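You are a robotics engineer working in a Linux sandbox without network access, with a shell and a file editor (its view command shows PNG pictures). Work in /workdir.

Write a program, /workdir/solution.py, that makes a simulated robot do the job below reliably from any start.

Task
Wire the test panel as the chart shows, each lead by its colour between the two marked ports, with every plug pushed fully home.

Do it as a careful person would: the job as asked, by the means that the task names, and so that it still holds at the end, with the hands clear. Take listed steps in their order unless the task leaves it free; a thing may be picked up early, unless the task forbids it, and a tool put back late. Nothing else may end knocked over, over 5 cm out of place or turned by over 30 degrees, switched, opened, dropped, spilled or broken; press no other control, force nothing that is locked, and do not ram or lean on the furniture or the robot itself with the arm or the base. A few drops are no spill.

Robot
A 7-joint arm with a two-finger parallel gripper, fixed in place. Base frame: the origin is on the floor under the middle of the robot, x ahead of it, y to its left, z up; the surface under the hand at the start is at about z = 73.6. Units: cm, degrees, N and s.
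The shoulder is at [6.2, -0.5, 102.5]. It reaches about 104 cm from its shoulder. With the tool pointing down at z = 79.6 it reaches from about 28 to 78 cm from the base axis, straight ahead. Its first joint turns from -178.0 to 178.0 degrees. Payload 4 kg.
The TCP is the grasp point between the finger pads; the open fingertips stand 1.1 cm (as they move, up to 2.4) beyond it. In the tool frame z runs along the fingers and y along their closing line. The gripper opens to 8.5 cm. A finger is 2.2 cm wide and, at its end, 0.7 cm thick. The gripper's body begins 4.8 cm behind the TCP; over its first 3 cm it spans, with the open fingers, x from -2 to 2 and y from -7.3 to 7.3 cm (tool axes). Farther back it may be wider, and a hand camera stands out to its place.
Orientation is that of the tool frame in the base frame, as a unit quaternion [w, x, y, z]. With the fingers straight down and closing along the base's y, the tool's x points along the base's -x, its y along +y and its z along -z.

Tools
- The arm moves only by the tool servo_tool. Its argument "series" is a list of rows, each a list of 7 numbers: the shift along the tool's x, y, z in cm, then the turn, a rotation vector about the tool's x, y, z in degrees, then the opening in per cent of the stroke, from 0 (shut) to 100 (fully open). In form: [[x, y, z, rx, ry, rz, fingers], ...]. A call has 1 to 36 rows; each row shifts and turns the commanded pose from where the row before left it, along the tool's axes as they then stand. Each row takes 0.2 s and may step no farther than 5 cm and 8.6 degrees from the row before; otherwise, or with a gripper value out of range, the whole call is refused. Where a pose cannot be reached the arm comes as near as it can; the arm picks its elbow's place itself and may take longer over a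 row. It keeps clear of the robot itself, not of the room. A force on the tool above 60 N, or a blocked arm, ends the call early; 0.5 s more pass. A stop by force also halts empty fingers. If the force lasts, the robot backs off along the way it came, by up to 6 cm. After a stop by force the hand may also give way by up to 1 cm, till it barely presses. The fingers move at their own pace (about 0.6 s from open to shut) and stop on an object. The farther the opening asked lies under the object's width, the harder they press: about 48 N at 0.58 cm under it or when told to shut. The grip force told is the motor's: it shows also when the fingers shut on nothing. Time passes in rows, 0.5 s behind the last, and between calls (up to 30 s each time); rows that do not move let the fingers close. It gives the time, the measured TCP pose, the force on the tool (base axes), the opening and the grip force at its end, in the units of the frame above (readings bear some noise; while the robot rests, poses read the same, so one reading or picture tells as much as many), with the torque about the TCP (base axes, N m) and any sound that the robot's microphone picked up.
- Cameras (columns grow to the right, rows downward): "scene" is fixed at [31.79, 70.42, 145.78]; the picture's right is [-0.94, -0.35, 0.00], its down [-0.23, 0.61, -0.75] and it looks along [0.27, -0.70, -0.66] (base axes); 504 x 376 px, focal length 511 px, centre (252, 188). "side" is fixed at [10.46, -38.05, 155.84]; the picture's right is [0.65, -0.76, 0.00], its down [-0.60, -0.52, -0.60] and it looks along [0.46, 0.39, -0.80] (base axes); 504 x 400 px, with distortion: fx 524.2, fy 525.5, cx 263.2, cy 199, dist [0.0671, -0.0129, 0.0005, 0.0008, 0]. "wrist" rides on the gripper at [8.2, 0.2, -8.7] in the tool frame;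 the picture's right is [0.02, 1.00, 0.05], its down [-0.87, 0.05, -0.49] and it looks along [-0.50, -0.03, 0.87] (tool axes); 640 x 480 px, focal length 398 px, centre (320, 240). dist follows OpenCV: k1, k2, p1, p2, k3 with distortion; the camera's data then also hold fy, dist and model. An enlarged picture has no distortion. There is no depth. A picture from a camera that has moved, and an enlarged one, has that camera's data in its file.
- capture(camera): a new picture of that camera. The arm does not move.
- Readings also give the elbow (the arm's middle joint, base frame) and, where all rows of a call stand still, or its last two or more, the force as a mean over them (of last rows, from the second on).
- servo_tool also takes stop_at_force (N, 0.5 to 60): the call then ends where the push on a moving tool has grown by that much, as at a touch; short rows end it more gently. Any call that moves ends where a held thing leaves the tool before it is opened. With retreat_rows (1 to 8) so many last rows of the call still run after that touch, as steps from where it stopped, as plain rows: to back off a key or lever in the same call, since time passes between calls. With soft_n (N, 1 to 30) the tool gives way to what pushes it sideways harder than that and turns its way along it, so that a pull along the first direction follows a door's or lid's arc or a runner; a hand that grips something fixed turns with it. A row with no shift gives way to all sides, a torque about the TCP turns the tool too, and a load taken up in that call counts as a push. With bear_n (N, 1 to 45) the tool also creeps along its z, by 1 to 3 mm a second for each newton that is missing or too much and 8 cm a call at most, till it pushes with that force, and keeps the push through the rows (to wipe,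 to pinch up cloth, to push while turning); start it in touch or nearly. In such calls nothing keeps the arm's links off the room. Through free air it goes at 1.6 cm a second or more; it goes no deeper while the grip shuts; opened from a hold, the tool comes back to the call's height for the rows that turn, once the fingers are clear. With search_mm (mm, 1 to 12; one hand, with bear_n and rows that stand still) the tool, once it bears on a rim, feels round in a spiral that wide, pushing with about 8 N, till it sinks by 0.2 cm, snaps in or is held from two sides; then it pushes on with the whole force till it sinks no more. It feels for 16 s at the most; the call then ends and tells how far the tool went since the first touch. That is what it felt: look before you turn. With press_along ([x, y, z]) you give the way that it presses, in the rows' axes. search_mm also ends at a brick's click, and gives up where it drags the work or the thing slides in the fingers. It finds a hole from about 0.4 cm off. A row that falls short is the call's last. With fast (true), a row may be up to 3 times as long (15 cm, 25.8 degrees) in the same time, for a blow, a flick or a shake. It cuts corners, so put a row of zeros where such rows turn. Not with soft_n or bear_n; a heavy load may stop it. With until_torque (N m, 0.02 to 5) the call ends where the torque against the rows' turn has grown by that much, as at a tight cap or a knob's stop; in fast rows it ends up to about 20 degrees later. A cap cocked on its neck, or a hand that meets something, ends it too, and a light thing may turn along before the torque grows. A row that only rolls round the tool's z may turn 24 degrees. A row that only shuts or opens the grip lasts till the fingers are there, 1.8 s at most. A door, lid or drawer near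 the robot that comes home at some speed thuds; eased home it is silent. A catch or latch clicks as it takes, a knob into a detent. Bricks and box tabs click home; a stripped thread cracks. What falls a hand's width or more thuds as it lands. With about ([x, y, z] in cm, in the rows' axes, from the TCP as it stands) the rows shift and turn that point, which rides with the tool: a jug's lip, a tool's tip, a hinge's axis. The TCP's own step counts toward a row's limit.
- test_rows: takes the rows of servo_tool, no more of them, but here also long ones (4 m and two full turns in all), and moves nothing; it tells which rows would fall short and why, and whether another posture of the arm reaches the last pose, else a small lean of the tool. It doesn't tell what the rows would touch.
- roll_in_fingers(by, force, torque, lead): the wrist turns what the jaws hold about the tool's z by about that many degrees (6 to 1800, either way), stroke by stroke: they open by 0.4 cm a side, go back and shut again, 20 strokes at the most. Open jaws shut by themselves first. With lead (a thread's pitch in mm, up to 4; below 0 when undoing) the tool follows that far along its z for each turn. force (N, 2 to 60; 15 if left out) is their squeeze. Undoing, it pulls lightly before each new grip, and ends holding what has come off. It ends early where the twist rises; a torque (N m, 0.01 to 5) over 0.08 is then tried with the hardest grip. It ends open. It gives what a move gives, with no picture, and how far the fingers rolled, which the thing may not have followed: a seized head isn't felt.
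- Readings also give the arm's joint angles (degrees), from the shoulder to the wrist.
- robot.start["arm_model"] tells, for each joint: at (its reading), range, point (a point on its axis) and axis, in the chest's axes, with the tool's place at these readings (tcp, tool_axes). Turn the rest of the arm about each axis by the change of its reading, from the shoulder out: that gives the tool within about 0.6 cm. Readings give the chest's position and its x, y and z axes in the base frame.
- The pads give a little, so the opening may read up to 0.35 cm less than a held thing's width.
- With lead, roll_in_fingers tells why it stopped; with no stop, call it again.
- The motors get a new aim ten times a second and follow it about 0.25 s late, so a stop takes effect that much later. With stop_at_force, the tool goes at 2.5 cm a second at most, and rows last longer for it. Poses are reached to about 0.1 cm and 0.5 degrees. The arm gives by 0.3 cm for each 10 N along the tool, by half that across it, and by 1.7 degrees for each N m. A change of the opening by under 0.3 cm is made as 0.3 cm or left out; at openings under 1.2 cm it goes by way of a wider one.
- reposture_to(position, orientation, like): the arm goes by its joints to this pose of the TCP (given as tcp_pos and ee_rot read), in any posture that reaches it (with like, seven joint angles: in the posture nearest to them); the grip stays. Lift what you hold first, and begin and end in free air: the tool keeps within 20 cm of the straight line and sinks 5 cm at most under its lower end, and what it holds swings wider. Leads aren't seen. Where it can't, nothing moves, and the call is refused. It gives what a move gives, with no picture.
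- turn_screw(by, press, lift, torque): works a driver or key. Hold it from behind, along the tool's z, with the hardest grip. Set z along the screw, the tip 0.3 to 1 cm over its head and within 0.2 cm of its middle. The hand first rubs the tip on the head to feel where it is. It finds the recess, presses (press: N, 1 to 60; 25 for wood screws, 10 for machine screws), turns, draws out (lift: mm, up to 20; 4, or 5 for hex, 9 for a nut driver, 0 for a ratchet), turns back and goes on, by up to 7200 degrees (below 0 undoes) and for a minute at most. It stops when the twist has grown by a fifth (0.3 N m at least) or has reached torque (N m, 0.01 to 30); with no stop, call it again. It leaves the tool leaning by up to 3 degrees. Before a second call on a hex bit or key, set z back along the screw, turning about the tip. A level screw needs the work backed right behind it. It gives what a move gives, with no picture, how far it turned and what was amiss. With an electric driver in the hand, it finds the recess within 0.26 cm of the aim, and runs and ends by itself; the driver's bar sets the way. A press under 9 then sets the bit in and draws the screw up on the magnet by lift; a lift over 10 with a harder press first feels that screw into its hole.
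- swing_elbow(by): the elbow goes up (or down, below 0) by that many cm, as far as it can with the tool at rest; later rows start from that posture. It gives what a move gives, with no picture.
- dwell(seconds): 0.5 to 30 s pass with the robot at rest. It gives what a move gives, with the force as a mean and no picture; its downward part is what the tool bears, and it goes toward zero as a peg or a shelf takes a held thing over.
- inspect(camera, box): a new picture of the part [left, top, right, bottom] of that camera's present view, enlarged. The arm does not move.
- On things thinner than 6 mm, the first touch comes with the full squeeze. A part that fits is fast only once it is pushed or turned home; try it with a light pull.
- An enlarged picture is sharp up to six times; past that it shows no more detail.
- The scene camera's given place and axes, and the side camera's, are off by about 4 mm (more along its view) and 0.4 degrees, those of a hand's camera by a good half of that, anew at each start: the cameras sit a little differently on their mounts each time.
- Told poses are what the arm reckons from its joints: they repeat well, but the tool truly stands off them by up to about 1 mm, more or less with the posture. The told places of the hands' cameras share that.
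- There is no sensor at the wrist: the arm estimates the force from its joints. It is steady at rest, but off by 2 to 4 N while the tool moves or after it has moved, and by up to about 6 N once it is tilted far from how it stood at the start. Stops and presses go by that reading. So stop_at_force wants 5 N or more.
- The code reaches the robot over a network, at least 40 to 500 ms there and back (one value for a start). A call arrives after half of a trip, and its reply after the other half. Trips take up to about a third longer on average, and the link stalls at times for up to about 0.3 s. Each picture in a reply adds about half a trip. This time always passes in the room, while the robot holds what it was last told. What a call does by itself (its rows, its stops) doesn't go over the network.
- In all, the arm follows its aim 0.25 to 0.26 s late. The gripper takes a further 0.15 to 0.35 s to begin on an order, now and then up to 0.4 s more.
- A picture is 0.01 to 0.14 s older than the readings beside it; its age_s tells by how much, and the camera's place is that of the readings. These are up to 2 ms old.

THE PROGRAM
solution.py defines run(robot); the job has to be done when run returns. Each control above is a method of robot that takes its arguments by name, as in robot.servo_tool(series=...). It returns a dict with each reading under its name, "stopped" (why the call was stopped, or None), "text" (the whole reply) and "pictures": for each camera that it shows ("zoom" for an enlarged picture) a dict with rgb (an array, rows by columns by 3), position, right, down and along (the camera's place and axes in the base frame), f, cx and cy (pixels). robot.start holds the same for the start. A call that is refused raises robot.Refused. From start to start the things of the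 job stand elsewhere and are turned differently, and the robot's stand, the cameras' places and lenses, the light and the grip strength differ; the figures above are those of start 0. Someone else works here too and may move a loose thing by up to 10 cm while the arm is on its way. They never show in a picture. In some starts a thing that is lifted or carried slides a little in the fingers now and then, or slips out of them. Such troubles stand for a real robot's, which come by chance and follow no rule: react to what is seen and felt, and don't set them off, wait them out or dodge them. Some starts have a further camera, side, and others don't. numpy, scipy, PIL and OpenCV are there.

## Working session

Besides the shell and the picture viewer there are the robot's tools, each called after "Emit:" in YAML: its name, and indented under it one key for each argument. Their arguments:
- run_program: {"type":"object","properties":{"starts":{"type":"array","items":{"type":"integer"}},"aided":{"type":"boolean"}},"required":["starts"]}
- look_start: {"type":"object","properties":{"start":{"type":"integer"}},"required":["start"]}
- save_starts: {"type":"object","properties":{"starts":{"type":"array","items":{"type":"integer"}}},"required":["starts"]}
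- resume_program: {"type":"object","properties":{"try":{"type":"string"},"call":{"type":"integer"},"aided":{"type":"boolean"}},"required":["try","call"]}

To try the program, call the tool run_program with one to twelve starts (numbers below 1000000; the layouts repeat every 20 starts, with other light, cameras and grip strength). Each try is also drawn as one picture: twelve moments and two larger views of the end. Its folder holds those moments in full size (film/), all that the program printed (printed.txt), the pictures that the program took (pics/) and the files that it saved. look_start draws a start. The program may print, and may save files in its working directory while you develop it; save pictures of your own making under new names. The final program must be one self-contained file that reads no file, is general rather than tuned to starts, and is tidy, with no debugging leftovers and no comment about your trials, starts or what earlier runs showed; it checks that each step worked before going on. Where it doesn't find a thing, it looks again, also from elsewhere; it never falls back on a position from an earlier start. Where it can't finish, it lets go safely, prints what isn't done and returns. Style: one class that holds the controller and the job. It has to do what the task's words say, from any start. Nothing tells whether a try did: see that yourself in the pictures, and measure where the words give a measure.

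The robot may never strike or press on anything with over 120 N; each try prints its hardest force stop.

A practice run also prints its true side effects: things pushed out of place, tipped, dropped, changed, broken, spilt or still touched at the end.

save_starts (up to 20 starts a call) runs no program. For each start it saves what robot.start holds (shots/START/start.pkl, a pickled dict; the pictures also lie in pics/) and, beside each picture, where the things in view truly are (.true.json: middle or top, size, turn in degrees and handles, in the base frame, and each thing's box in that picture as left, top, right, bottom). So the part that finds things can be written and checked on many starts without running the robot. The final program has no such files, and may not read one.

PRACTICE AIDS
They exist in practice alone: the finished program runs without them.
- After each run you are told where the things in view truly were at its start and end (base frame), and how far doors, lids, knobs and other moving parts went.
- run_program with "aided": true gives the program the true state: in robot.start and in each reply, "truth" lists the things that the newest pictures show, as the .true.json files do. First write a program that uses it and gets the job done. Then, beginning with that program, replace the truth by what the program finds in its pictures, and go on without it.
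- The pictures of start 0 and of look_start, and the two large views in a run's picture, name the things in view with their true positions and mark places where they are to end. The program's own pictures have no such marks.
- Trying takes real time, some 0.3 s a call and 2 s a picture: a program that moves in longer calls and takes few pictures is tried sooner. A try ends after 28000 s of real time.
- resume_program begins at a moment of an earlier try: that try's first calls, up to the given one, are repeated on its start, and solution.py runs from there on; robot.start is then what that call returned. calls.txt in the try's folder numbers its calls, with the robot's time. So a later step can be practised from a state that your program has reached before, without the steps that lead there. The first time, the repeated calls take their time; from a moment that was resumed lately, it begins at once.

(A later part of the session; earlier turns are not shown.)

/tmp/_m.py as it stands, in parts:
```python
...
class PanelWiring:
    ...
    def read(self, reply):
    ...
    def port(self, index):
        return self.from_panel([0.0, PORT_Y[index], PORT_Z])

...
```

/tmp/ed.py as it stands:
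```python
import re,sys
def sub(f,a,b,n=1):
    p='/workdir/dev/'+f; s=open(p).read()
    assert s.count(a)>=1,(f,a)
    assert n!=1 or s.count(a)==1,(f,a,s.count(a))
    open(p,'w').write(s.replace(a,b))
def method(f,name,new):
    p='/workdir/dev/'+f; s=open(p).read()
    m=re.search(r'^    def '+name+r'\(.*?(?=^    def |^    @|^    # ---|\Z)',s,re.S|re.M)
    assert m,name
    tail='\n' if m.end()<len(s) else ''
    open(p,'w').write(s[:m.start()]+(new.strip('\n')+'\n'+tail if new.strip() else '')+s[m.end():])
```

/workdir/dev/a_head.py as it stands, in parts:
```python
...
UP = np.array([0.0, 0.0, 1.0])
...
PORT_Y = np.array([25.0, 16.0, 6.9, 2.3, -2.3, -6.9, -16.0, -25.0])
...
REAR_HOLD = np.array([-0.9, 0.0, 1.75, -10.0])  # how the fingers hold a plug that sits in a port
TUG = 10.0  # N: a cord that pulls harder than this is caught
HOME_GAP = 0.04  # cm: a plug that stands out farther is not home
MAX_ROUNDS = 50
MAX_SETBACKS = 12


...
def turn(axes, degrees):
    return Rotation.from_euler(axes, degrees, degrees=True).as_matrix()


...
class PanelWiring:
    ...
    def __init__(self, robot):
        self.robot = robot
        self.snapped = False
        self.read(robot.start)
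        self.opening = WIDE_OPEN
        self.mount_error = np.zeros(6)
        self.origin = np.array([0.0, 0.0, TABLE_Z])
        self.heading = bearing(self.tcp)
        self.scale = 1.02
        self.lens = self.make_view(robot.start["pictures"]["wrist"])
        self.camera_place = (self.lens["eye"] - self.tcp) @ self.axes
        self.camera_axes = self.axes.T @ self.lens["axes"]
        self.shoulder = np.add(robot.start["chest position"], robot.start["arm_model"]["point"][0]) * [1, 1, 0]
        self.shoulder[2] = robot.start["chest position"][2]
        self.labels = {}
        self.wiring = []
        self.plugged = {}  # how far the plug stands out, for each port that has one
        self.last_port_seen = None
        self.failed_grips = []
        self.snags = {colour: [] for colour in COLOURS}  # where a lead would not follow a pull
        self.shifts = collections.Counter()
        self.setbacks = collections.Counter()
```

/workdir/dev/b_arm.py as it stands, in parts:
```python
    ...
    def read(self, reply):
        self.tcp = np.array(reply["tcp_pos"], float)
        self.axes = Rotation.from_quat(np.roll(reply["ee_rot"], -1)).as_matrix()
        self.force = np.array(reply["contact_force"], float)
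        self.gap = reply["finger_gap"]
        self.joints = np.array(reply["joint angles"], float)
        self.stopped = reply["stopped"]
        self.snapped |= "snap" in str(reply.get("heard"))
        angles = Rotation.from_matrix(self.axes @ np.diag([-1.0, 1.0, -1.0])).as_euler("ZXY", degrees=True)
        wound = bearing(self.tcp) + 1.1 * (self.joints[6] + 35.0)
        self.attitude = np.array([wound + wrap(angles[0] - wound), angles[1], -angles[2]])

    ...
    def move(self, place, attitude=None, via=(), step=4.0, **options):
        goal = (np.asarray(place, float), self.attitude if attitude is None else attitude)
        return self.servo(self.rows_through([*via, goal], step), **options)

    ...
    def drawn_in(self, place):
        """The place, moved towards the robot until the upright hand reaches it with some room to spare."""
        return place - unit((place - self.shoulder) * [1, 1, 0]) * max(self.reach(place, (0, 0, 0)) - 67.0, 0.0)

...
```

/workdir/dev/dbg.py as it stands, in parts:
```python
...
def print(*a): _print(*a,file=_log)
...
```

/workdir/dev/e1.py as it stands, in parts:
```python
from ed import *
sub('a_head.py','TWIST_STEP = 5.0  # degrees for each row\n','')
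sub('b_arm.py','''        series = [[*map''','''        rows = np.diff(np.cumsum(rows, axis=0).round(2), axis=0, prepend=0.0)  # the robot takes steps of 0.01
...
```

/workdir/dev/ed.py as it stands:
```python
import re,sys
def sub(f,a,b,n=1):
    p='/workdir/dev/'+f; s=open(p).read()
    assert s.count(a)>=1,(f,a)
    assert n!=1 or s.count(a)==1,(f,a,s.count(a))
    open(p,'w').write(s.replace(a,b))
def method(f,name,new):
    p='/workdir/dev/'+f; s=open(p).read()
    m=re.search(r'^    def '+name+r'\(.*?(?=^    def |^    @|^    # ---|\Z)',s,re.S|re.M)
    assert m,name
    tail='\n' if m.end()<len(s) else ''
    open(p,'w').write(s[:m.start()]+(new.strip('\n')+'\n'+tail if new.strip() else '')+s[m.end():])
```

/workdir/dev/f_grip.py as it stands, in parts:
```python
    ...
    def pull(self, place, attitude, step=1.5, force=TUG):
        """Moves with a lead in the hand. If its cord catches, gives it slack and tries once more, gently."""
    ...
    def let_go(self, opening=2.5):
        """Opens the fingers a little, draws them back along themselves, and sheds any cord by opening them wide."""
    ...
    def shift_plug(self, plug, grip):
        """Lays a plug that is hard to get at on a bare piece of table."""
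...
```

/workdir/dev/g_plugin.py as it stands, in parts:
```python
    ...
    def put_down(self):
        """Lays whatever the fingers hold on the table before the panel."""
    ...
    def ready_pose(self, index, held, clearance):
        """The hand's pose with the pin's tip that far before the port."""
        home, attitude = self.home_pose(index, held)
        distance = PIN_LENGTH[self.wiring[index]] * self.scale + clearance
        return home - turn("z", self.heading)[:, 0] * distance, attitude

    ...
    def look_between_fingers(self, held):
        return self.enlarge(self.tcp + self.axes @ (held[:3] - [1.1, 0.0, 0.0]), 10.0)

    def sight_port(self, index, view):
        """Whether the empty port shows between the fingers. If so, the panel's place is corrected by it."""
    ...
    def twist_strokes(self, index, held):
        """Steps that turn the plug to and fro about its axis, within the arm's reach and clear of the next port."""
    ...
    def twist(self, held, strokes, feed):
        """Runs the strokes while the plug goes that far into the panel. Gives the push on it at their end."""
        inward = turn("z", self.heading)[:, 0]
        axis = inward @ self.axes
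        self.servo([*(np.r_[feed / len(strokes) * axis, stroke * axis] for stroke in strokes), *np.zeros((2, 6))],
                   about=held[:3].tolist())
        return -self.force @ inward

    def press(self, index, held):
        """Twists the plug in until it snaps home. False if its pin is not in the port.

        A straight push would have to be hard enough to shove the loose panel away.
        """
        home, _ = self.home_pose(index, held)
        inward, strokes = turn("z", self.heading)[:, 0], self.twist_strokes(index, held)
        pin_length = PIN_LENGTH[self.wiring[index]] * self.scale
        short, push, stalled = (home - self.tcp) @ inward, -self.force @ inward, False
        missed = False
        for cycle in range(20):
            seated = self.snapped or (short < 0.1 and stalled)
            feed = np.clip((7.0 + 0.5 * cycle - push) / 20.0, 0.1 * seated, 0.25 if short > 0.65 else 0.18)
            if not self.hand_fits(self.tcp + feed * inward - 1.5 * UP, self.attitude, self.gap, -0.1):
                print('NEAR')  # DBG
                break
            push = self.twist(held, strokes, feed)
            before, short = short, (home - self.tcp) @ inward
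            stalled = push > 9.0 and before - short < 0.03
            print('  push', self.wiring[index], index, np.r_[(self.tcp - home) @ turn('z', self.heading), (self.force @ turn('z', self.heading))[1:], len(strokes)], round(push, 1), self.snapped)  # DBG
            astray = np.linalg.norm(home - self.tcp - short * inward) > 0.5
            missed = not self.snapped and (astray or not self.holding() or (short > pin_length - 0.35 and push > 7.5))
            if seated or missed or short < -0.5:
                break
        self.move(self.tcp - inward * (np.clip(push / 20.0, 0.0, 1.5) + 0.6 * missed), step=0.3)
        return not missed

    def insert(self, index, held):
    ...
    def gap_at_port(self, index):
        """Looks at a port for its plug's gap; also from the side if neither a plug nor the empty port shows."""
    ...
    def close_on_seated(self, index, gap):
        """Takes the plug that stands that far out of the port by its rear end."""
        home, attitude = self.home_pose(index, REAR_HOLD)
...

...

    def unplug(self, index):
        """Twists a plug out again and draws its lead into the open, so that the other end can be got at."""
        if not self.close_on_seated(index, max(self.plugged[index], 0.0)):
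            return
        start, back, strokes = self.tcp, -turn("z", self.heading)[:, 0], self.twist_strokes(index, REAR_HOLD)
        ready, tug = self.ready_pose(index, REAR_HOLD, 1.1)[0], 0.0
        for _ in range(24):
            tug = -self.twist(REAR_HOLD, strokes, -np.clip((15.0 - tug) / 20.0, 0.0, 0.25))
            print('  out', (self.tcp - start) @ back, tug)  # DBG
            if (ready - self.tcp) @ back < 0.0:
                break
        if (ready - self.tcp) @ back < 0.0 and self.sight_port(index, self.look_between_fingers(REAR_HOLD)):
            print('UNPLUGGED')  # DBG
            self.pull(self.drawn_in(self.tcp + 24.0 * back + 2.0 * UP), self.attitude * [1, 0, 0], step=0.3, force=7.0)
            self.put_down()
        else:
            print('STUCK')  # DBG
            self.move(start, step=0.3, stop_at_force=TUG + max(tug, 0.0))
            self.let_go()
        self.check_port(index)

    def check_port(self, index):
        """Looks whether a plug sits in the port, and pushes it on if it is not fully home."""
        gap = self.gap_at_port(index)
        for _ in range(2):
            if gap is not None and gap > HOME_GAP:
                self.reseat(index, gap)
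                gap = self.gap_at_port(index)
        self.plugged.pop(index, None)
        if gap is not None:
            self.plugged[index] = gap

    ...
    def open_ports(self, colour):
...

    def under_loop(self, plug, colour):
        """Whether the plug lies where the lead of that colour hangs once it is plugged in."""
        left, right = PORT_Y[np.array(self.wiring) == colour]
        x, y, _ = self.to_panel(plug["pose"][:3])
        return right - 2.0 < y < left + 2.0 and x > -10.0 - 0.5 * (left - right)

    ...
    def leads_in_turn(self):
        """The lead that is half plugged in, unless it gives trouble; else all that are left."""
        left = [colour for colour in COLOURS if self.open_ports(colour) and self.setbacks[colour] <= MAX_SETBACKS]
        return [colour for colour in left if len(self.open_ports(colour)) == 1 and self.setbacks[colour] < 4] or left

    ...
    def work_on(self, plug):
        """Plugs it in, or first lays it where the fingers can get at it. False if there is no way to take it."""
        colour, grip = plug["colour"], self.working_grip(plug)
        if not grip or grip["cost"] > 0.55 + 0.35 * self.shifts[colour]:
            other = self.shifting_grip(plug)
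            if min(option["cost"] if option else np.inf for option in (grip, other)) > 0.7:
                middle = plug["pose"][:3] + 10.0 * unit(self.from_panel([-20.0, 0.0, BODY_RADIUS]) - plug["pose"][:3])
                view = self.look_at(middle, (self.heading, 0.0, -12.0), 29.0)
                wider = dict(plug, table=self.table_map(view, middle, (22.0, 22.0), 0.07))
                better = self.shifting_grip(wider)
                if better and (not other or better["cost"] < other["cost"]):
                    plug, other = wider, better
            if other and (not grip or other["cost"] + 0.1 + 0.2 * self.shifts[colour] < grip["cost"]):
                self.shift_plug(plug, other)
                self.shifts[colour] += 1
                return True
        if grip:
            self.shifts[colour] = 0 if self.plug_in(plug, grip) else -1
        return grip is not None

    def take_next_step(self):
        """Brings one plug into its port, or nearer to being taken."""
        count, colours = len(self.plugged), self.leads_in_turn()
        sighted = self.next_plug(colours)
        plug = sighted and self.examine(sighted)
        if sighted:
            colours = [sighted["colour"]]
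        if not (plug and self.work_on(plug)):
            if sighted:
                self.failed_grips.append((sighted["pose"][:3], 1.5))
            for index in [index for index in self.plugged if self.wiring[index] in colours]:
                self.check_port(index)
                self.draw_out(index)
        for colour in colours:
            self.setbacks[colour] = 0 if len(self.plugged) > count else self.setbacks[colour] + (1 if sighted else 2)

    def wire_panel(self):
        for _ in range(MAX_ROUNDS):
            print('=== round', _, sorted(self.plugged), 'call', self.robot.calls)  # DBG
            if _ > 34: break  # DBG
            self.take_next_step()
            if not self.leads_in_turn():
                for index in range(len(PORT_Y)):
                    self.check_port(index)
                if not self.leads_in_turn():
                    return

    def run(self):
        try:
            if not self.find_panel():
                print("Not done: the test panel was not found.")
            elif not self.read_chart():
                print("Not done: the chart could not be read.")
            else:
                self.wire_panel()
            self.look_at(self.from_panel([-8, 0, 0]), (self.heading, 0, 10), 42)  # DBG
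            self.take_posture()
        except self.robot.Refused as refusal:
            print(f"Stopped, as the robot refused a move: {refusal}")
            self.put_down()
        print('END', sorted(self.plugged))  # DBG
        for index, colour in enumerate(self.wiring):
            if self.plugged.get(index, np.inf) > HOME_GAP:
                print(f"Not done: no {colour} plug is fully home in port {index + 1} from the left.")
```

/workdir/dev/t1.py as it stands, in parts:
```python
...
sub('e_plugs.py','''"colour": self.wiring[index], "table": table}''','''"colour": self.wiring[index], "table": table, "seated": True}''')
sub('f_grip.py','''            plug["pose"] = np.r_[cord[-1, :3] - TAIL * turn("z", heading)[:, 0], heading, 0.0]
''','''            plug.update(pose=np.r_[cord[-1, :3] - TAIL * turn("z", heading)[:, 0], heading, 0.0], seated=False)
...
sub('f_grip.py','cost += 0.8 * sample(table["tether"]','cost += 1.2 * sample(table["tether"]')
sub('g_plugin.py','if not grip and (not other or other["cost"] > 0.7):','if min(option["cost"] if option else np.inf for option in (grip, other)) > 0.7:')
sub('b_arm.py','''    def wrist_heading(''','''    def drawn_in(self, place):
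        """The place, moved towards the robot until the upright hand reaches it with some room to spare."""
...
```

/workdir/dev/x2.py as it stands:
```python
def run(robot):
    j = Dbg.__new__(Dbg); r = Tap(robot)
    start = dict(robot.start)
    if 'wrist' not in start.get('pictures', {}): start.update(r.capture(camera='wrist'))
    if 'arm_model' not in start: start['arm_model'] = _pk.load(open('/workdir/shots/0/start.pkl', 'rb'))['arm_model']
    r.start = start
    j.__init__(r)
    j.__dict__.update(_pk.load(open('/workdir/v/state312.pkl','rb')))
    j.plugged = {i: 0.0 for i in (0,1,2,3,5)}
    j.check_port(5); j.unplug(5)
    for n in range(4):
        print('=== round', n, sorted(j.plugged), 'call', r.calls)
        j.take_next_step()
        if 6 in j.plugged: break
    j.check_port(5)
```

View /workdir/v/a.jpg

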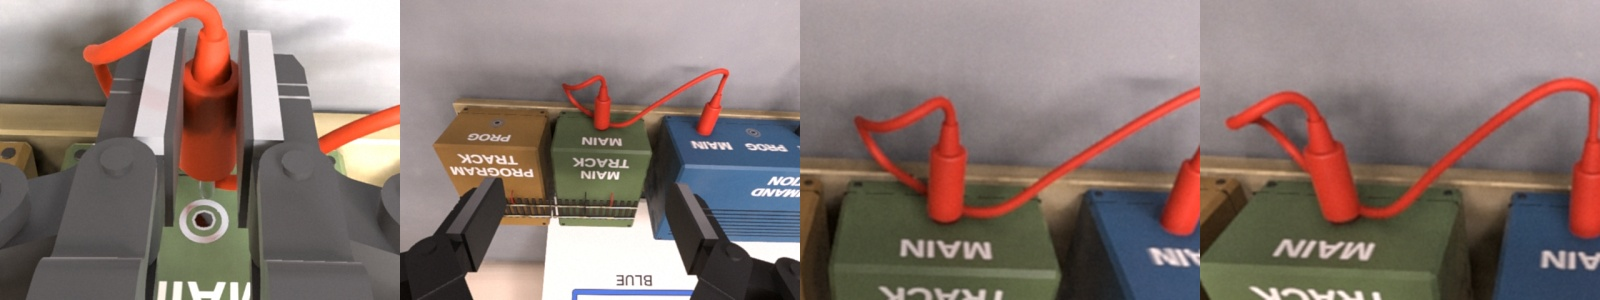

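```bash
cd /workdir && for d in runs/02[7-9]_* runs/03[0-3]_*; do ./br $d | grep -o "P([^)]*)[^P]*" | sed "s|^|${d#runs/} |"; done > /tmp/p.txt; wc -l < /tmp/p.txt; grep "NO)\|gap" /tmp/p.txt | grep -v SIDE | cut -c1-110 | head; grep -h -o "heard[^]]*" runs/036_start312/log.txt | sort | uniq -c; cat > /tmp/e.py <<'EOF'
from ed import *
import re
sub('a_head.py','''MAX_ROUNDS = 50
MAX_SETBACKS = 12
''','''MAX_ROUNDS = 60
PATIENCE = 5  # setbacks with a half-plugged lead before it is started over
MAX_SETBACKS = 15
MAX_RESTARTS = 3
''')
sub('a_head.py','''        self.snapped = False
''','''        self.snapped = self.popped = False
''')
sub('a_head.py','''        self.setbacks = collections.Counter()
''','''        self.setbacks = collections.Counter()
        self.restarts = collections.Counter()
''')
sub('b_arm.py','''        self.snapped |= "snap" in str(reply.get("heard"))
''','''        self.snapped |= "snap" in str(reply.get("heard"))
        self.popped |= "pop" in str(reply.get("heard"))
''')
method('g_plugin.py','unplug','''
    def unplug(self, index):
        """Twists a plug out again and draws its lead into the open. False if it stays in its port."""
        if not self.close_on_seated(index, max(self.plugged[index], 0.0)):
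            return False
        start, back, strokes = self.tcp, -turn("z", self.heading)[:, 0], self.twist_strokes(index, REAR_HOLD)
        ready, _ = self.ready_pose(index, REAR_HOLD, 1.1)
        self.popped, out, tug = self.plugged[index] > HOME_GAP, False, 0.0
        for _ in range(24):
            tug = -self.twist(REAR_HOLD, strokes, -np.clip((15.0 - tug) / 20.0, 0.0, 0.25))
            out = (self.tcp - ready) @ back > 0.0
            print('  # out', (self.tcp - start) @ back, tug)  # DBG
            if out:
                break
        if out and (self.popped or self.sight_port(index, self.look_between_fingers(REAR_HOLD))):
            print('UNPLUGGED')  # DBG
            self.pull(self.drawn_in(self.tcp + 24.0 * back + 2.0 * UP), self.attitude * [1, 0, 0], step=0.3, force=7.0)
            self.put_down()
        else:
            print('STUCK')  # DBG
            self.move(start, step=0.3, stop_at_force=TUG)
            self.let_go()
        self.check_port(index)
        return index not in self.plugged
''')
sub('f_grip.py','''            if grip:
                self.shift_plug(plug, grip)''','''            if grip and grip["cost"] < 1.8:
                self.shift_plug(plug, grip)''')
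sub('g_plugin.py','''        return [colour for colour in left if len(self.open_ports(colour)) == 1 and self.setbacks[colour] < 4] or left''',
'''        begun = [colour for colour in left if len(self.open_ports(colour)) == 1 and self.setbacks[colour] < PATIENCE]
        return begun or left''')
sub('g_plugin.py','(1 if sighted else 2)','(1 if sighted else 3)')
method('g_plugin.py','wire_panel','''
    def start_over_where_stuck(self):
        """Unplugs each plug that won't go home, as when a cord is pinched, or whose lead can't be finished."""
        for index, gap in list(self.plugged.items()):
            colour = self.wiring[index]
            stuck = gap > HOME_GAP or (self.open_ports(colour) and self.setbacks[colour] >= PATIENCE)
            if stuck and self.restarts[colour] < MAX_RESTARTS:
                self.restarts[colour] += 1
                if self.gap_at_port(index) is not None and self.unplug(index):
                    self.setbacks[colour], self.shifts[colour], self.snags[colour] = 0, 0, []

    def wire_panel(self):
        for _ in range(MAX_ROUNDS):
            print('=== round', _, sorted(self.plugged), 'call', self.robot.calls)  # DBG
            if _ > 34: break  # DBG
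            self.take_next_step()
            if not self.leads_in_turn():
                for index in range(len(PORT_Y)):
                    self.check_port(index)
            self.start_over_where_stuck()
            if not self.leads_in_turn():
                return
''')
EOF
./py /tmp/e.py; sed -i 's/CAUGHT\\|/CAUGHT\\|UNPLUGGED\\|STUCK\\|/' br3; grep -h "^gap" runs/03[0-3]_*/log.txt | awk '$5>0.4{print $4}' | sort -g | awk '{a[NR]=$1} END{print NR, a[1],a[2],a[int(NR/2)],a[NR-8],a[NR-4],a[NR-3],a[NR-2],a[NR-1],a[NR]}'
```

```text
545
027_start100 P(0 n7 max8) gap0=-0.14/0.67 gap0=-0.15/0.69 ok1 ok2 ok3 ok4 ok5 ok6 ok7 END [0, 1, 2, 3, 4, 5, 6
027_start101 P(0 n5 max4) gap0=-0.10/0.73
027_start101 P(7 n5 max5) ok7 gap0=-0.08/0.66 ok1 ok2 ok3 ok4 ok5 ok6 ok7 END [0, 1, 2, 3, 4, 5, 6, 7] real 12
027_start102 P(0 n7 max7 end0.3 snap) gap0=-0.11/0.74
027_start102 P(7 n10 max11 end0.4 snap) ok7 gap0=-0.07/0.71 ok1 ok2 ok3 ok4 ok5 ok6 ok7 END [0, 1, 2, 3, 4, 5,
027_start103 P(0 n5 max6) gap0=-0.07/0.71
027_start103 P(7 n8 max8 end0.2 snap) ok7 gap0=-0.07/0.7 ok1 ok2 ok3 ok4 ok5 ok6 ok7 END [0, 1, 2, 3, 4, 5, 6,
027_start104 P(0 n4 max7) gap0=-0.05/0.65
027_start104 P(7 n5 max7) ok7 gap0=-0.07/0.7 ok1 ok2 ok3 ok4 ok5 ok6 ok7 END [0, 1, 2, 3, 4, 5, 6, 7] real 111
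027_start107 P(0 n6 max4) gap0=-0.09/0.73
      1 heard: pop'
      1 heard: snap'
728 -0.182 -0.118 -0.052 0.014 0.033 0.058 0.061 0.064 0.166
```

```bash
cd /workdir && grep -c "NO)" /tmp/p.txt; grep "NO)" /tmp/p.txt | cut -c1-120; grep "NO\b" dev/brief.py | cut -c1-260; for f in runs/03[0-3]_*/log.txt; do grep "^gap\|^SIDE" $f | awk -v f=$f '/^SIDE/{s="side"} /^gap/{ if ($5>0.4 && $4>0.03) print f, s, $2,$3,$4,$5}'; done
```

```text
2
032_start179 P(4 n7 max12 end0.1 NO) ok4 ok5 ok6 ok7 SIDE ok0 SIDE ok7 END [0, 1, 2, 3, 4, 5, 6, 7]
032_start199 P(4 n5 max11 end0.1 NO) ok4 ok5 ok6 gap7=-0.08/0.21 SIDE ok0 SIDE gap7=0.60/0.12 END [0, 1, 2, 3, 4, 5, 6]
        if pushes: cur+=' P(%s n%d max%.0f end%s %s)'%(pushes[0][0],len(pushes),max(p[2] for p in pushes),pushes[-1][1],'snap' if pushes[-1][3]=='True' else 'NO'); pushes=[]
runs/032_start151/log.txt side 7 blue 0.064 1.0
runs/032_start168/log.txt side 0 black 0.166 0.99
runs/032_start168/log.txt side 7 blue 0.033 1.0
runs/032_start179/log.txt  4 blue 0.061 0.91
runs/032_start199/log.txt  4 blue 0.058 0.94
```

```bash
cd /workdir && cat > /tmp/e.py <<'EOF'
from ed import *
sub('a_head.py','''HOME_GAP = 0.04  # cm: a plug that stands out farther is not home
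''','''HOME_GAP = 0.04  # cm: a plug that seems to stand out farther gets another push
LOOSE_GAP = 0.18  # cm: a plug that stands out farther has come loose again
''')
sub('a_head.py','''        self.last_port_seen = None
''','''        self.latched = set()  # the ports whose plug was heard to snap in
        self.last_port_seen = None
''')
sub('g_plugin.py','''        return not missed
''','''        if self.snapped:
            self.latched.add(index)
        return not missed
''')
sub('g_plugin.py','''        self.snapped = False
        for offset in''','''        self.snapped = False
        self.latched.discard(index)
        for offset in''')
sub('g_plugin.py','''        self.popped, out, tug = self.plugged[index] > HOME_GAP, False, 0.0
''','''        self.popped, out, tug = not self.is_home(index), False, 0.0
''')
sub('g_plugin.py','''            print('UNPLUGGED')  # DBG
''','''            print('UNPLUGGED')  # DBG
            self.latched.discard(index)
''')
sub('g_plugin.py','''            if gap is not None and gap > HOME_GAP:''','''            if gap is not None and (gap > HOME_GAP or index not in self.latched):''')
sub('g_plugin.py','''    def under_loop(self''','''    def is_home(self, index):
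        return index in self.latched and self.plugged.get(index, np.inf) < LOOSE_GAP

    def under_loop(self''')
sub('g_plugin.py','''        for index, gap in list(self.plugged.items()):''','''        for index in list(self.plugged):''')
sub('g_plugin.py','''stuck = gap > HOME_GAP or (''','''stuck = not self.is_home(index) or (''')
sub('g_plugin.py','''            if self.plugged.get(index, np.inf) > HOME_GAP:''','''            if not self.is_home(index):''')
s=open('/workdir/dev/x2.py').read()
s=s[:s.index('    j.check_port(5); j.unplug(5)')]+'''    j.latched = set(j.plugged)
    j.wire_panel(); print('END', [i for i in range(8) if j.is_home(i)])
'''
open('/workdir/dev/x2.py','w').write(s)
EOF
./py /tmp/e.py; ./mk x2
```

```text
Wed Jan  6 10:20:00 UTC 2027
```

Emit:
resume_program:
  try: "034_start312"
  call: 212

```text
start 312: the program ran to its end; ended at 1149 s after 239 calls; force stops 0; side effects: none; picture: runs/037_start312/film.png
truly, at the start (base frame, cm): black patch lead middle [49.1, 8.1, 74.7]; black patch plug middle [44.7, 21.3, 75.0], turned -171.0 degrees; black patch plug middle [48.7, 21.9, 75.0], turned -171.0 degrees; white patch lead middle [53.6, 7.8, 75.1]; white patch plug middle [52.1, 18.5, 75.0], turned -175.0 degrees; white patch plug middle [55.2, 15.8, 75.0], turned -165.0 degrees; red patch lead middle [48.0, 31.6, 75.3]; red patch plug middle [39.8, 24.5, 75.1], turned -32.0 degrees; red patch plug middle [43.7, 29.7, 75.0], turned -178.0 degrees; blue patch lead middle [38.0, -6.2, 74.7]; blue patch plug middle [34.2, 9.3, 75.0], turned 160.0 degrees; blue patch plug middle [36.0, 4.1, 75.0], turned -151.0 degrees; test panel middle [67.2, 31.9, 79.0], turned -84.0 degrees; wiring chart middle [86.7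, 31.8, 88.1], turned -84.0 degrees
truly, at the end (base frame, cm): black patch lead middle [46.2, 44.8, 75.9]; black patch plug middle [56.9, 58.0, 78.6], turned 94.0 degrees; black patch plug middle [59.5, 33.6, 78.6], turned 94.0 degrees; white patch lead middle [50.6, 43.4, 77.0]; white patch plug middle [58.2, 48.3, 78.7], turned -84.0 degrees; white patch plug middle [59.2, 38.6, 78.7], turned 95.0 degrees; red patch lead middle [53.2, 18.1, 77.1]; red patch plug middle [60.8, 23.8, 78.7], turned -84.0 degrees; red patch plug middle [61.8, 14.0, 78.7], turned 96.0 degrees; blue patch lead middle [50.4, 12.7, 76.1]; blue patch plug middle [60.3, 28.7, 78.7], turned 95.0 degrees; blue patch plug middle [62.9, 4.3, 78.7], turned 97.0 degrees; test panel middle [67.4, 31.9, 79.0], turned -84.0 degrees; wiring chart middle [86.7, 31.8, 88.1], turned -84.0 degrees
```

```bash
cd /workdir && ./br runs/037_start312 | cut -c1-260
```

```text
##### runs/037_start312

r0 c0 v1: POSTURE POSTURE s0 T(0.2,0.0,0.2) ok5 DRAW 40
r1 c34 v17: POSTURE s0 ok5 DRAW 40 ok5 G(0.0,0.2) HEARD:pop UNPLUGGED gap5=-0.06/0.1
r2 c96 v35: s4 ex-red P(5 n7 max9) ok5
r3 c130 v41: s1 ex-red P(6 n4 max5) ok6
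r4 c159 v46: s2 ex-blue P(4 n8 max8) ok4
r5 c192 v51: s1 ex-blue G(0.2,-0.0) PINX P(7 n5 max8) ok7 gap0=-0.06/0.68 ok1 ok2 ok3 ok4 ok5 ok6 ok7 END [0, 1, 2, 3, 4, 5, 6, 7]
```

```bash
cd /workdir && ./mk full
```

```text
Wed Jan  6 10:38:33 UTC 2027
```

Emit:
run_program:
  starts: [311,312,331,332,339,359,337,335,330,329,325,323]

```text
start 311: the program ran to its end; ended at 773 s after 321 calls; force stops 0; side effects: none; picture: runs/038_start311/film.png
truly, at the start (base frame, cm): black patch lead middle [23.7, -44.9, 74.0]; black patch plug middle [36.8, -41.0, 74.3], turned 92.0 degrees; black patch plug middle [37.5, -45.1, 74.3], turned 97.0 degrees; white patch lead middle [24.0, -54.4, 74.1]; white patch plug middle [26.8, -45.1, 74.3], turned 155.0 degrees; white patch plug middle [31.0, -47.7, 74.4], turned 145.0 degrees; red patch lead middle [41.0, -38.2, 74.3]; red patch plug middle [33.2, -33.7, 74.4], turned -101.0 degrees; red patch plug middle [42.9, -27.1, 74.3], turned 179.0 degrees; blue patch lead middle [19.5, -43.3, 74.0]; blue patch plug middle [29.3, -32.2, 74.3], turned 110.0 degrees; blue patch plug middle [31.1, -37.3, 74.3], turned 140.0 degrees
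truly, at the end (base frame, cm): black patch lead middle [49.2, -38.8, 75.8]; black patch plug middle [68.4, -36.4, 77.6], turned 28.0 degrees; black patch plug middle [48.9, -47.5, 77.6], turned 29.0 degrees; white patch lead middle [51.4, -37.6, 75.4]; white patch plug middle [60.8, -41.0, 77.6], turned 30.0 degrees; white patch plug middle [53.0, -45.5, 77.6], turned 29.0 degrees; red patch lead middle [35.8, -47.9, 75.9]; red patch plug middle [41.1, -52.2, 77.6], turned 29.0 degrees; red patch plug middle [33.2, -56.7, 77.6], turned -150.0 degrees; blue patch lead middle [27.8, -52.5, 75.3]; blue patch plug middle [25.5, -61.1, 77.6], turned 27.0 degrees; blue patch plug middle [45.0, -50.0, 77.6], turned 29.0 degrees; test panel middle [50.4, -54.8, 77.9], turned -150.0 degrees

start 312: the program ran to its end; ended at 846 s after 318 calls; force stops 0; side effects: none; picture: runs/038_start312/film.png
truly, at the start (base frame, cm): black patch lead middle [49.1, 8.1, 74.7]; black patch plug middle [44.7, 21.3, 75.0], turned -171.0 degrees; black patch plug middle [48.7, 21.9, 75.0], turned -171.0 degrees; white patch lead middle [53.6, 7.8, 75.1]; white patch plug middle [52.1, 18.5, 75.0], turned -175.0 degrees; white patch plug middle [55.2, 15.8, 75.0], turned -165.0 degrees; red patch lead middle [48.0, 31.6, 75.3]; red patch plug middle [39.8, 24.5, 75.1], turned -32.0 degrees; red patch plug middle [43.7, 29.7, 75.0], turned -178.0 degrees; blue patch lead middle [38.0, -6.2, 74.7]; blue patch plug middle [34.2, 9.3, 75.0], turned 160.0 degrees; blue patch plug middle [36.0, 4.1, 75.0], turned -151.0 degrees; test panel middle [67.2, 31.9, 79.0], turned -84.0 degrees; wiring chart middle [86.7, 31.8, 88.1], turned -84.0 degrees
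truly, at the end (base frame, cm): black patch lead middle [46.3, 43.9, 75.8]; black patch plug middle [56.8, 58.0, 78.7], turned 94.0 degrees; black patch plug middle [59.3, 33.6, 78.7], turned 95.0 degrees; white patch lead middle [50.6, 43.5, 77.0]; white patch plug middle [58.1, 48.4, 78.7], turned -84.0 degrees; white patch plug middle [59.1, 38.6, 78.7], turned 95.0 degrees; red patch lead middle [55.7, 17.6, 76.7]; red patch plug middle [60.6, 23.8, 78.7], turned 95.0 degrees; red patch plug middle [61.6, 14.0, 78.7], turned 95.0 degrees; blue patch lead middle [50.5, 12.3, 76.2]; blue patch plug middle [60.1, 28.7, 78.7], turned 94.0 degrees; blue patch plug middle [62.6, 4.3, 78.7], turned 96.0 degrees; test panel middle [67.3, 31.9, 79.0], turned -84.0 degrees

start 331: the program ran to its end; ended at 824 s after 332 calls; force stops 0; side effects: none; picture: runs/038_start331/film.png
truly, at the start (base frame, cm): black patch lead middle [23.7, -44.9, 74.0]; black patch plug middle [36.7, -41.1, 74.3], turned 89.0 degrees; black patch plug middle [37.6, -45.1, 74.3], turned 98.0 degrees; white patch lead middle [24.1, -54.4, 74.1]; white patch plug middle [27.0, -45.1, 74.3], turned 158.0 degrees; white patch plug middle [31.0, -47.7, 74.4], turned 143.0 degrees; red patch lead middle [40.6, -38.2, 74.3]; red patch plug middle [32.8, -33.3, 74.4], turned -114.0 degrees; red patch plug middle [42.9, -27.2, 74.3], turned 175.0 degrees; blue patch lead middle [19.6, -43.4, 74.0]; blue patch plug middle [29.3, -32.2, 74.3], turned 111.0 degrees; blue patch plug middle [31.1, -37.3, 74.3], turned 140.0 degrees; test panel middle [50.4, -54.8, 77.9], turned -150.0 degrees
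truly, at the end (base frame, cm): black patch lead middle [52.3, -31.6, 75.0]; black patch plug middle [68.4, -36.4, 77.6], turned 27.0 degrees; black patch plug middle [48.9, -47.5, 77.6], turned 23.0 degrees; white patch lead middle [51.2, -38.9, 76.1]; white patch plug middle [60.8, -41.0, 77.6], turned 29.0 degrees; white patch plug middle [53.0, -45.5, 77.6], turned 29.0 degrees; red patch lead middle [33.7, -48.7, 76.0]; red patch plug middle [41.1, -52.3, 77.6], turned 29.0 degrees; red patch plug middle [33.2, -56.7, 77.6], turned 29.0 degrees; blue patch lead middle [26.9, -50.9, 76.1]; blue patch plug middle [25.5, -61.1, 77.6], turned 30.0 degrees; blue patch plug middle [45.0, -50.0, 77.6], turned 29.0 degrees; test panel middle [50.4, -54.8, 77.9], turned -150.0 degrees

start 332: the program ran to its end; ended at 870 s after 313 calls; force stops 0; side effects: none; picture: runs/038_start332/film.png
truly, at the start (base frame, cm): black patch lead middle [49.1, 8.1, 74.7]; black patch plug middle [44.7, 21.3, 75.0], turned -171.0 degrees; black patch plug middle [48.7, 21.9, 75.0], turned -171.0 degrees; white patch lead middle [53.4, 7.7, 75.1]; white patch plug middle [52.1, 18.2, 75.0], turned -179.0 degrees; white patch plug middle [55.4, 16.1, 75.0], turned -171.0 degrees; red patch lead middle [47.9, 31.5, 75.3]; red patch plug middle [39.7, 24.4, 75.0], turned -32.0 degrees; red patch plug middle [43.6, 29.7, 75.0], turned -7.0 degrees; blue patch lead middle [38.1, -6.2, 74.7]; blue patch plug middle [34.1, 9.3, 75.0], turned 164.0 degrees; blue patch plug middle [36.0, 4.3, 75.0], turned -149.0 degrees
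truly, at the end (base frame, cm): black patch lead middle [48.1, 44.8, 75.9]; black patch plug middle [59.4, 33.7, 78.6], turned 94.0 degrees; black patch plug middle [56.9, 58.0, 78.6], turned 96.0 degrees; white patch lead middle [50.5, 43.4, 76.9]; white patch plug middle [58.1, 48.4, 78.7], turned -84.0 degrees; white patch plug middle [59.1, 38.6, 78.7], turned 95.0 degrees; red patch lead middle [58.6, 16.9, 79.3]; red patch plug middle [60.6, 23.8, 78.7], turned 94.0 degrees; red patch plug middle [61.6, 14.0, 78.7], turned 96.0 degrees; blue patch lead middle [50.4, 12.6, 76.0]; blue patch plug middle [60.1, 28.7, 78.7], turned 95.0 degrees; blue patch plug middle [62.6, 4.3, 78.7], turned 96.0 degrees; test panel middle [67.3, 31.9, 79.0], turned -84.0 degrees

start 339: the program ran to its end; ended at 900 s after 388 calls; force stops 0; side effects: none; picture: runs/038_start339/film.png
truly, at the start (base frame, cm): black patch lead middle [53.3, -7.3, 73.6]; black patch plug middle [51.6, 6.3, 73.9], turned 177.0 degrees; black patch plug middle [55.6, 6.2, 73.9], turned 177.0 degrees; white patch lead middle [53.8, -19.5, 74.0]; white patch plug middle [49.7, -10.9, 73.9], turned -166.0 degrees; white patch plug middle [53.9, -10.1, 73.9], turned -170.0 degrees; red patch lead middle [54.0, 14.2, 73.6]; red patch plug middle [45.5, 13.7, 73.9], turned -106.0 degrees; red patch plug middle [44.4, 16.8, 74.0], turned -104.0 degrees; blue patch lead middle [38.3, -12.9, 73.6]; blue patch plug middle [34.8, -4.3, 73.9], turned -108.0 degrees; blue patch plug middle [33.0, -0.2, 73.9], turned -107.0 degrees
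truly, at the end (base frame, cm): black patch lead middle [59.6, 27.2, 75.4]; black patch plug middle [68.4, 35.3, 77.1], turned 83.0 degrees; black patch plug middle [65.8, 13.9, 77.1], turned 81.0 degrees; white patch lead middle [60.4, 26.0, 75.4]; white patch plug middle [66.5, 18.2, 77.1], turned 82.0 degrees; white patch plug middle [67.5, 26.8, 77.1], turned 83.0 degrees; red patch lead middle [56.8, 1.0, 75.2]; red patch plug middle [63.9, -3.4, 77.1], turned 83.0 degrees; red patch plug middle [64.9, 5.2, 77.1], turned 83.0 degrees; blue patch lead middle [55.9, -1.7, 75.0]; blue patch plug middle [62.8, -11.8, 77.1], turned 83.0 degrees; blue patch plug middle [65.4, 9.6, 77.1], turned 82.0 degrees; test panel middle [72.2, 10.9, 77.4], turned -97.0 degrees

start 359: the program ran to its end; ended at 1156 s after 465 calls; force stops 0; side effects: none; picture: runs/038_start359/film.png
truly, at the start (base frame, cm): black patch lead middle [53.3, -7.3, 73.6]; black patch plug middle [51.6, 6.3, 73.9], turned 177.0 degrees; black patch plug middle [55.6, 6.2, 73.9], turned 177.0 degrees; white patch lead middle [53.8, -19.5, 74.0]; white patch plug middle [49.7, -10.9, 73.9], turned -166.0 degrees; white patch plug middle [53.9, -10.1, 73.9], turned -170.0 degrees; red patch lead middle [54.1, 14.2, 73.6]; red patch plug middle [45.4, 13.7, 73.9], turned -105.0 degrees; red patch plug middle [44.5, 16.7, 74.0], turned -104.0 degrees; blue patch lead middle [38.1, -12.8, 73.6]; blue patch plug middle [35.4, -2.9, 73.9], turned -127.0 degrees; blue patch plug middle [33.0, -0.2, 73.9], turned -106.0 degrees
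truly, at the end (base frame, cm): black patch lead middle [55.1, 25.3, 75.3]; black patch plug middle [65.8, 13.9, 77.0], turned -99.0 degrees; black patch plug middle [68.4, 35.3, 77.1], turned 84.0 degrees; white patch lead middle [58.6, 23.2, 76.3]; white patch plug middle [66.5, 18.2, 77.1], turned 78.0 degrees; white patch plug middle [67.6, 26.8, 77.1], turned 83.0 degrees; red patch lead middle [57.5, 0.7, 75.1]; red patch plug middle [63.9, -3.4, 77.1], turned 83.0 degrees; red patch plug middle [64.9, 5.2, 77.1], turned 83.0 degrees; blue patch lead middle [56.1, -2.2, 75.8]; blue patch plug middle [65.5, 9.5, 77.1], turned 81.0 degrees; blue patch plug middle [62.8, -11.9, 77.1], turned 83.0 degrees; test panel middle [72.3, 10.9, 77.4], turned -97.0 degrees

start 337: the program ran to its end; ended at 1015 s after 435 calls; force stops 1, the hardest at 60 N; side effects: none; picture: runs/038_start337/film.png
truly, at the start (base frame, cm): black patch lead middle [56.3, -0.9, 73.6]; black patch plug middle [53.7, 12.6, 73.9], turned -179.0 degrees; black patch plug middle [57.7, 12.7, 73.9], turned -179.0 degrees; white patch lead middle [49.4, -12.0, 73.9]; white patch plug middle [52.7, -2.7, 73.9], turned 148.0 degrees; white patch plug middle [55.5, -5.3, 73.9], turned 147.0 degrees; red patch lead middle [55.1, 16.8, 73.8]; red patch plug middle [46.8, 18.7, 73.9], turned -114.0 degrees; red patch plug middle [45.6, 17.2, 73.9], turned -96.0 degrees; blue patch lead middle [43.6, -4.5, 73.6]; blue patch plug middle [40.6, 6.6, 73.9], turned -128.0 degrees; blue patch plug middle [40.9, 9.6, 73.9], turned -164.0 degrees
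truly, at the end (base frame, cm): black patch lead middle [60.4, 35.4, 74.5]; black patch plug middle [69.1, 23.8, 77.1], turned 81.0 degrees; black patch plug middle [71.8, 45.4, 77.1], turned 83.0 degrees; white patch lead middle [62.8, 34.1, 75.4]; white patch plug middle [69.9, 28.2, 77.1], turned 83.0 degrees; white patch plug middle [70.9, 36.8, 77.1], turned 83.0 degrees; red patch lead middle [61.0, 10.5, 75.8]; red patch plug middle [67.2, 6.3, 77.1], turned -95.0 degrees; red patch plug middle [68.3, 15.0, 77.1], turned 83.0 degrees; blue patch lead middle [60.4, 9.8, 74.9]; blue patch plug middle [68.8, 19.4, 77.1], turned -97.0 degrees; blue patch plug middle [66.2, -2.3, 77.1], turned 83.0 degrees; test panel middle [75.7, 20.8, 77.4], turned -97.0 degrees

start 335: the program ran to its end; ended at 1118 s after 383 calls; force stops 0; side effects: none; picture: runs/038_start335/film.png
truly, at the start (base frame, cm): black patch lead middle [57.8, -11.1, 74.0]; black patch plug middle [58.9, -1.9, 74.3], turned 165.0 degrees; black patch plug middle [66.3, 2.7, 74.3], turned 143.0 degrees; white patch lead middle [61.2, -24.9, 74.4]; white patch plug middle [58.3, -15.6, 74.3], turned -168.0 degrees; white patch plug middle [62.7, -15.3, 74.3], turned -176.0 degrees; red patch lead middle [58.4, 8.2, 74.1]; red patch plug middle [48.8, 6.0, 74.2], turned -98.0 degrees; red patch plug middle [50.1, 14.8, 74.3], turned -124.0 degrees; blue patch lead middle [50.0, -14.7, 74.0]; blue patch plug middle [50.4, 0.1, 74.2], turned 153.0 degrees; blue patch plug middle [49.8, -4.6, 74.2], turned -33.0 degrees
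truly, at the end (base frame, cm): black patch lead middle [60.3, 18.1, 76.3]; black patch plug middle [70.2, 10.2, 77.7], turned 81.0 degrees; black patch plug middle [71.3, 33.4, 77.7], turned 86.0 degrees; white patch lead middle [64.9, 21.7, 76.7]; white patch plug middle [71.1, 24.2, 77.7], turned -93.0 degrees; white patch plug middle [70.6, 14.9, 77.7], turned 87.0 degrees; red patch lead middle [64.0, -2.9, 77.0]; red patch plug middle [69.9, 0.8, 77.7], turned 87.0 degrees; red patch plug middle [69.5, -8.5, 77.7], turned 88.0 degrees; blue patch lead middle [62.7, -8.0, 75.3]; blue patch plug middle [70.2, 5.5, 77.7], turned 83.0 degrees; blue patch plug middle [69.1, -17.7, 77.7], turned -84.0 degrees; test panel middle [77.4, 7.5, 78.0], turned -93.0 degrees

start 330: the program ran to its end; ended at 904 s after 322 calls; force stops 0; side effects: none; picture: runs/038_start330/film.png
truly, at the start (base frame, cm): black patch lead middle [52.6, -12.8, 74.3]; black patch plug middle [46.4, 0.0, 74.6], turned -165.0 degrees; black patch plug middle [56.6, 1.0, 74.6], turned 149.0 degrees; white patch lead middle [59.2, -15.6, 74.3]; white patch plug middle [58.4, -5.5, 74.6], turned 177.0 degrees; white patch plug middle [61.9, -6.8, 74.6], turned 165.0 degrees; red patch lead middle [59.5, 9.4, 74.3]; red patch plug middle [49.8, 8.4, 74.6], turned -96.0 degrees; red patch plug middle [50.3, 12.8, 74.7], turned -99.0 degrees; blue patch lead middle [36.8, -22.7, 74.2]; blue patch plug middle [39.4, -8.4, 74.6], turned 154.0 degrees; blue patch plug middle [42.8, -10.5, 74.6], turned 153.0 degrees
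truly, at the end (base frame, cm): black patch lead middle [61.6, 21.5, 75.4]; black patch plug middle [70.5, 8.8, 78.2], turned 83.0 degrees; black patch plug middle [72.7, 33.0, 78.2], turned 84.0 degrees; white patch lead middle [65.2, 20.7, 77.1]; white patch plug middle [72.1, 23.4, 78.2], turned -95.0 degrees; white patch plug middle [71.2, 13.7, 78.2], turned 84.0 degrees; red patch lead middle [61.7, -6.7, 76.8]; red patch plug middle [69.8, -1.1, 78.2], turned 85.0 degrees; red patch plug middle [68.9, -10.8, 78.2], turned 85.0 degrees; blue patch lead middle [59.7, -11.8, 76.1]; blue patch plug middle [68.0, -20.4, 78.2], turned 85.0 degrees; blue patch plug middle [70.2, 3.8, 78.2], turned 84.0 degrees; test panel middle [77.9, 5.6, 78.5], turned -95.0 degrees

start 329: the program ran to its end; ended at 826 s after 305 calls; force stops 0; side effects: none; picture: runs/038_start329/film.png
truly, at the start (base frame, cm): black patch lead middle [42.5, 1.6, 74.3]; black patch plug middle [43.2, 15.4, 74.6], turned 163.0 degrees; black patch plug middle [46.1, 12.6, 74.6], turned -151.0 degrees; white patch lead middle [63.7, 4.8, 74.4]; white patch plug middle [55.4, 8.9, 74.6], turned 42.0 degrees; white patch plug middle [59.9, 14.9, 74.6], turned -135.0 degrees; red patch lead middle [57.7, 26.6, 75.0]; red patch plug middle [48.3, 22.4, 74.6], turned -101.0 degrees; red patch plug middle [48.9, 30.3, 74.6], turned -83.0 degrees; blue patch lead middle [36.9, -2.5, 74.4]; blue patch plug middle [39.2, 11.0, 74.6], turned 167.0 degrees; blue patch plug middle [43.2, 10.4, 74.6], turned 169.0 degrees
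truly, at the end (base frame, cm): black patch lead middle [61.4, 30.4, 76.1]; black patch plug middle [69.3, 21.8, 78.1], turned 83.0 degrees; black patch plug middle [71.5, 45.0, 78.1], turned 86.0 degrees; white patch lead middle [62.4, 30.9, 75.7]; white patch plug middle [70.9, 35.8, 78.1], turned -95.0 degrees; white patch plug middle [70.0, 26.5, 78.1], turned 83.0 degrees; red patch lead middle [61.1, 7.1, 76.7]; red patch plug middle [68.7, 12.4, 78.1], turned 84.0 degrees; red patch plug middle [67.9, 3.1, 78.1], turned 85.0 degrees; blue patch lead middle [58.9, 11.2, 76.0]; blue patch plug middle [69.2, 17.1, 78.1], turned 84.0 degrees; blue patch plug middle [67.0, -6.1, 78.1], turned 84.0 degrees; test panel middle [76.4, 18.8, 78.4], turned -95.0 degrees

start 325: the program ran to its end; ended at 695 s after 288 calls; force stops 0; side effects: none; picture: runs/038_start325/film.png
truly, at the start (base frame, cm): black patch lead middle [45.9, -16.4, 73.5]; black patch plug middle [44.3, -6.0, 73.8], turned -150.0 degrees; black patch plug middle [51.6, -1.8, 73.8], turned 167.0 degrees; white patch lead middle [49.8, -21.7, 73.5]; white patch plug middle [51.6, -11.7, 73.8], turned 153.0 degrees; white patch plug middle [54.6, -13.9, 73.8], turned 155.0 degrees; red patch lead middle [53.2, 2.9, 73.6]; red patch plug middle [46.7, 7.7, 73.8], turned -143.0 degrees; red patch plug middle [44.0, 6.8, 73.8], turned -123.0 degrees; blue patch lead middle [34.4, -9.9, 73.5]; blue patch plug middle [32.5, 1.2, 73.8], turned -154.0 degrees; blue patch plug middle [39.0, 4.2, 73.8], turned 126.0 degrees; test panel middle [72.1, 7.8, 77.6], turned -99.0 degrees
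truly, at the end (base frame, cm): black patch lead middle [55.4, 25.6, 74.6]; black patch plug middle [69.1, 35.1, 77.3], turned -85.0 degrees; black patch plug middle [65.1, 11.5, 77.3], turned 75.0 degrees; white patch lead middle [59.1, 22.3, 75.6]; white patch plug middle [66.2, 16.2, 77.3], turned 80.0 degrees; white patch plug middle [67.8, 25.7, 77.3], turned 81.0 degrees; red patch lead middle [58.0, -3.7, 75.0]; red patch plug middle [63.8, 1.8, 77.3], turned 80.0 degrees; red patch plug middle [62.2, -7.7, 77.3], turned 81.0 degrees; blue patch lead middle [54.6, -7.3, 75.1]; blue patch plug middle [60.6, -17.0, 77.3], turned 80.0 degrees; blue patch plug middle [64.6, 6.6, 77.3], turned 79.0 degrees; test panel middle [72.2, 7.8, 77.6], turned -99.0 degrees

start 323: the program ran to its end; ended at 881 s after 337 calls; force stops 0; side effects: none; picture: runs/038_start323/film.png
truly, at the start (base frame, cm): black patch lead middle [60.7, 10.2, 75.2]; black patch plug middle [53.4, 21.8, 75.6], turned -157.0 degrees; black patch plug middle [57.1, 23.4, 75.6], turned -157.0 degrees; white patch lead middle [56.6, 6.8, 76.1]; white patch plug middle [51.2, 15.8, 75.6], turned 172.0 degrees; white patch plug middle [63.1, 15.3, 75.6], turned 161.0 degrees; red patch lead middle [48.3, 30.0, 75.8]; red patch plug middle [41.0, 21.9, 75.6], turned -61.0 degrees; red patch plug middle [39.8, 30.0, 75.6], turned -37.0 degrees; blue patch lead middle [38.4, 3.8, 75.4]; blue patch plug middle [34.3, 17.1, 75.6], turned -163.0 degrees; blue patch plug middle [39.6, 17.0, 75.6], turned 171.0 degrees
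truly, at the end (base frame, cm): black patch lead middle [50.6, 45.4, 77.8]; black patch plug middle [61.7, 37.9, 78.8], turned -76.0 degrees; black patch plug middle [57.5, 59.7, 78.8], turned 101.0 degrees; white patch lead middle [52.1, 44.1, 77.2]; white patch plug middle [61.1, 42.4, 78.8], turned 98.0 degrees; white patch plug middle [59.4, 51.1, 78.8], turned 101.0 degrees; red patch lead middle [58.8, 23.9, 77.3]; red patch plug middle [63.7, 29.1, 78.9], turned 101.0 degrees; red patch plug middle [65.4, 20.3, 78.8], turned 101.0 degrees; blue patch lead middle [57.5, 17.7, 76.7]; blue patch plug middle [67.1, 11.6, 78.9], turned 102.0 degrees; blue patch plug middle [62.8, 33.5, 78.8], turned 99.0 degrees; test panel middle [69.0, 37.0, 79.1], turned -79.0 degrees
```

```bash
cd /workdir && ./br3 runs/038_*; grep -c "^chart" runs/038_*/log.txt | sed 's/.*://' | tr '\n' ' '
```

```text
038_start311 r10: PINX PINX END8 
038_start312 r9: PINX END8 
038_start323 r9: END8 
038_start325 r8: END8 
038_start329 r9: PINX PINX END8 
038_start330 r9: END8 
038_start331 r10: PINX PINX PINX END8 
038_start332 r8: PINX END8 
038_start335 r12: SLID22 [ 0.1  0.  -0.  12.4] UNFIT FAIL 1.32 PINX END8 
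038_start337 r14: PINX G(1.0,-0.0) G(1.0,-0.0) HEARD:thud CAUGHT FAIL 0.48 gap0=0.01/0.73 END8 
038_start339 r11: PINX END8 
038_start359 r14: PINX DRAW DRAW END8 
1 1 1 1 1 1 1 1 1 1 1 1 
```

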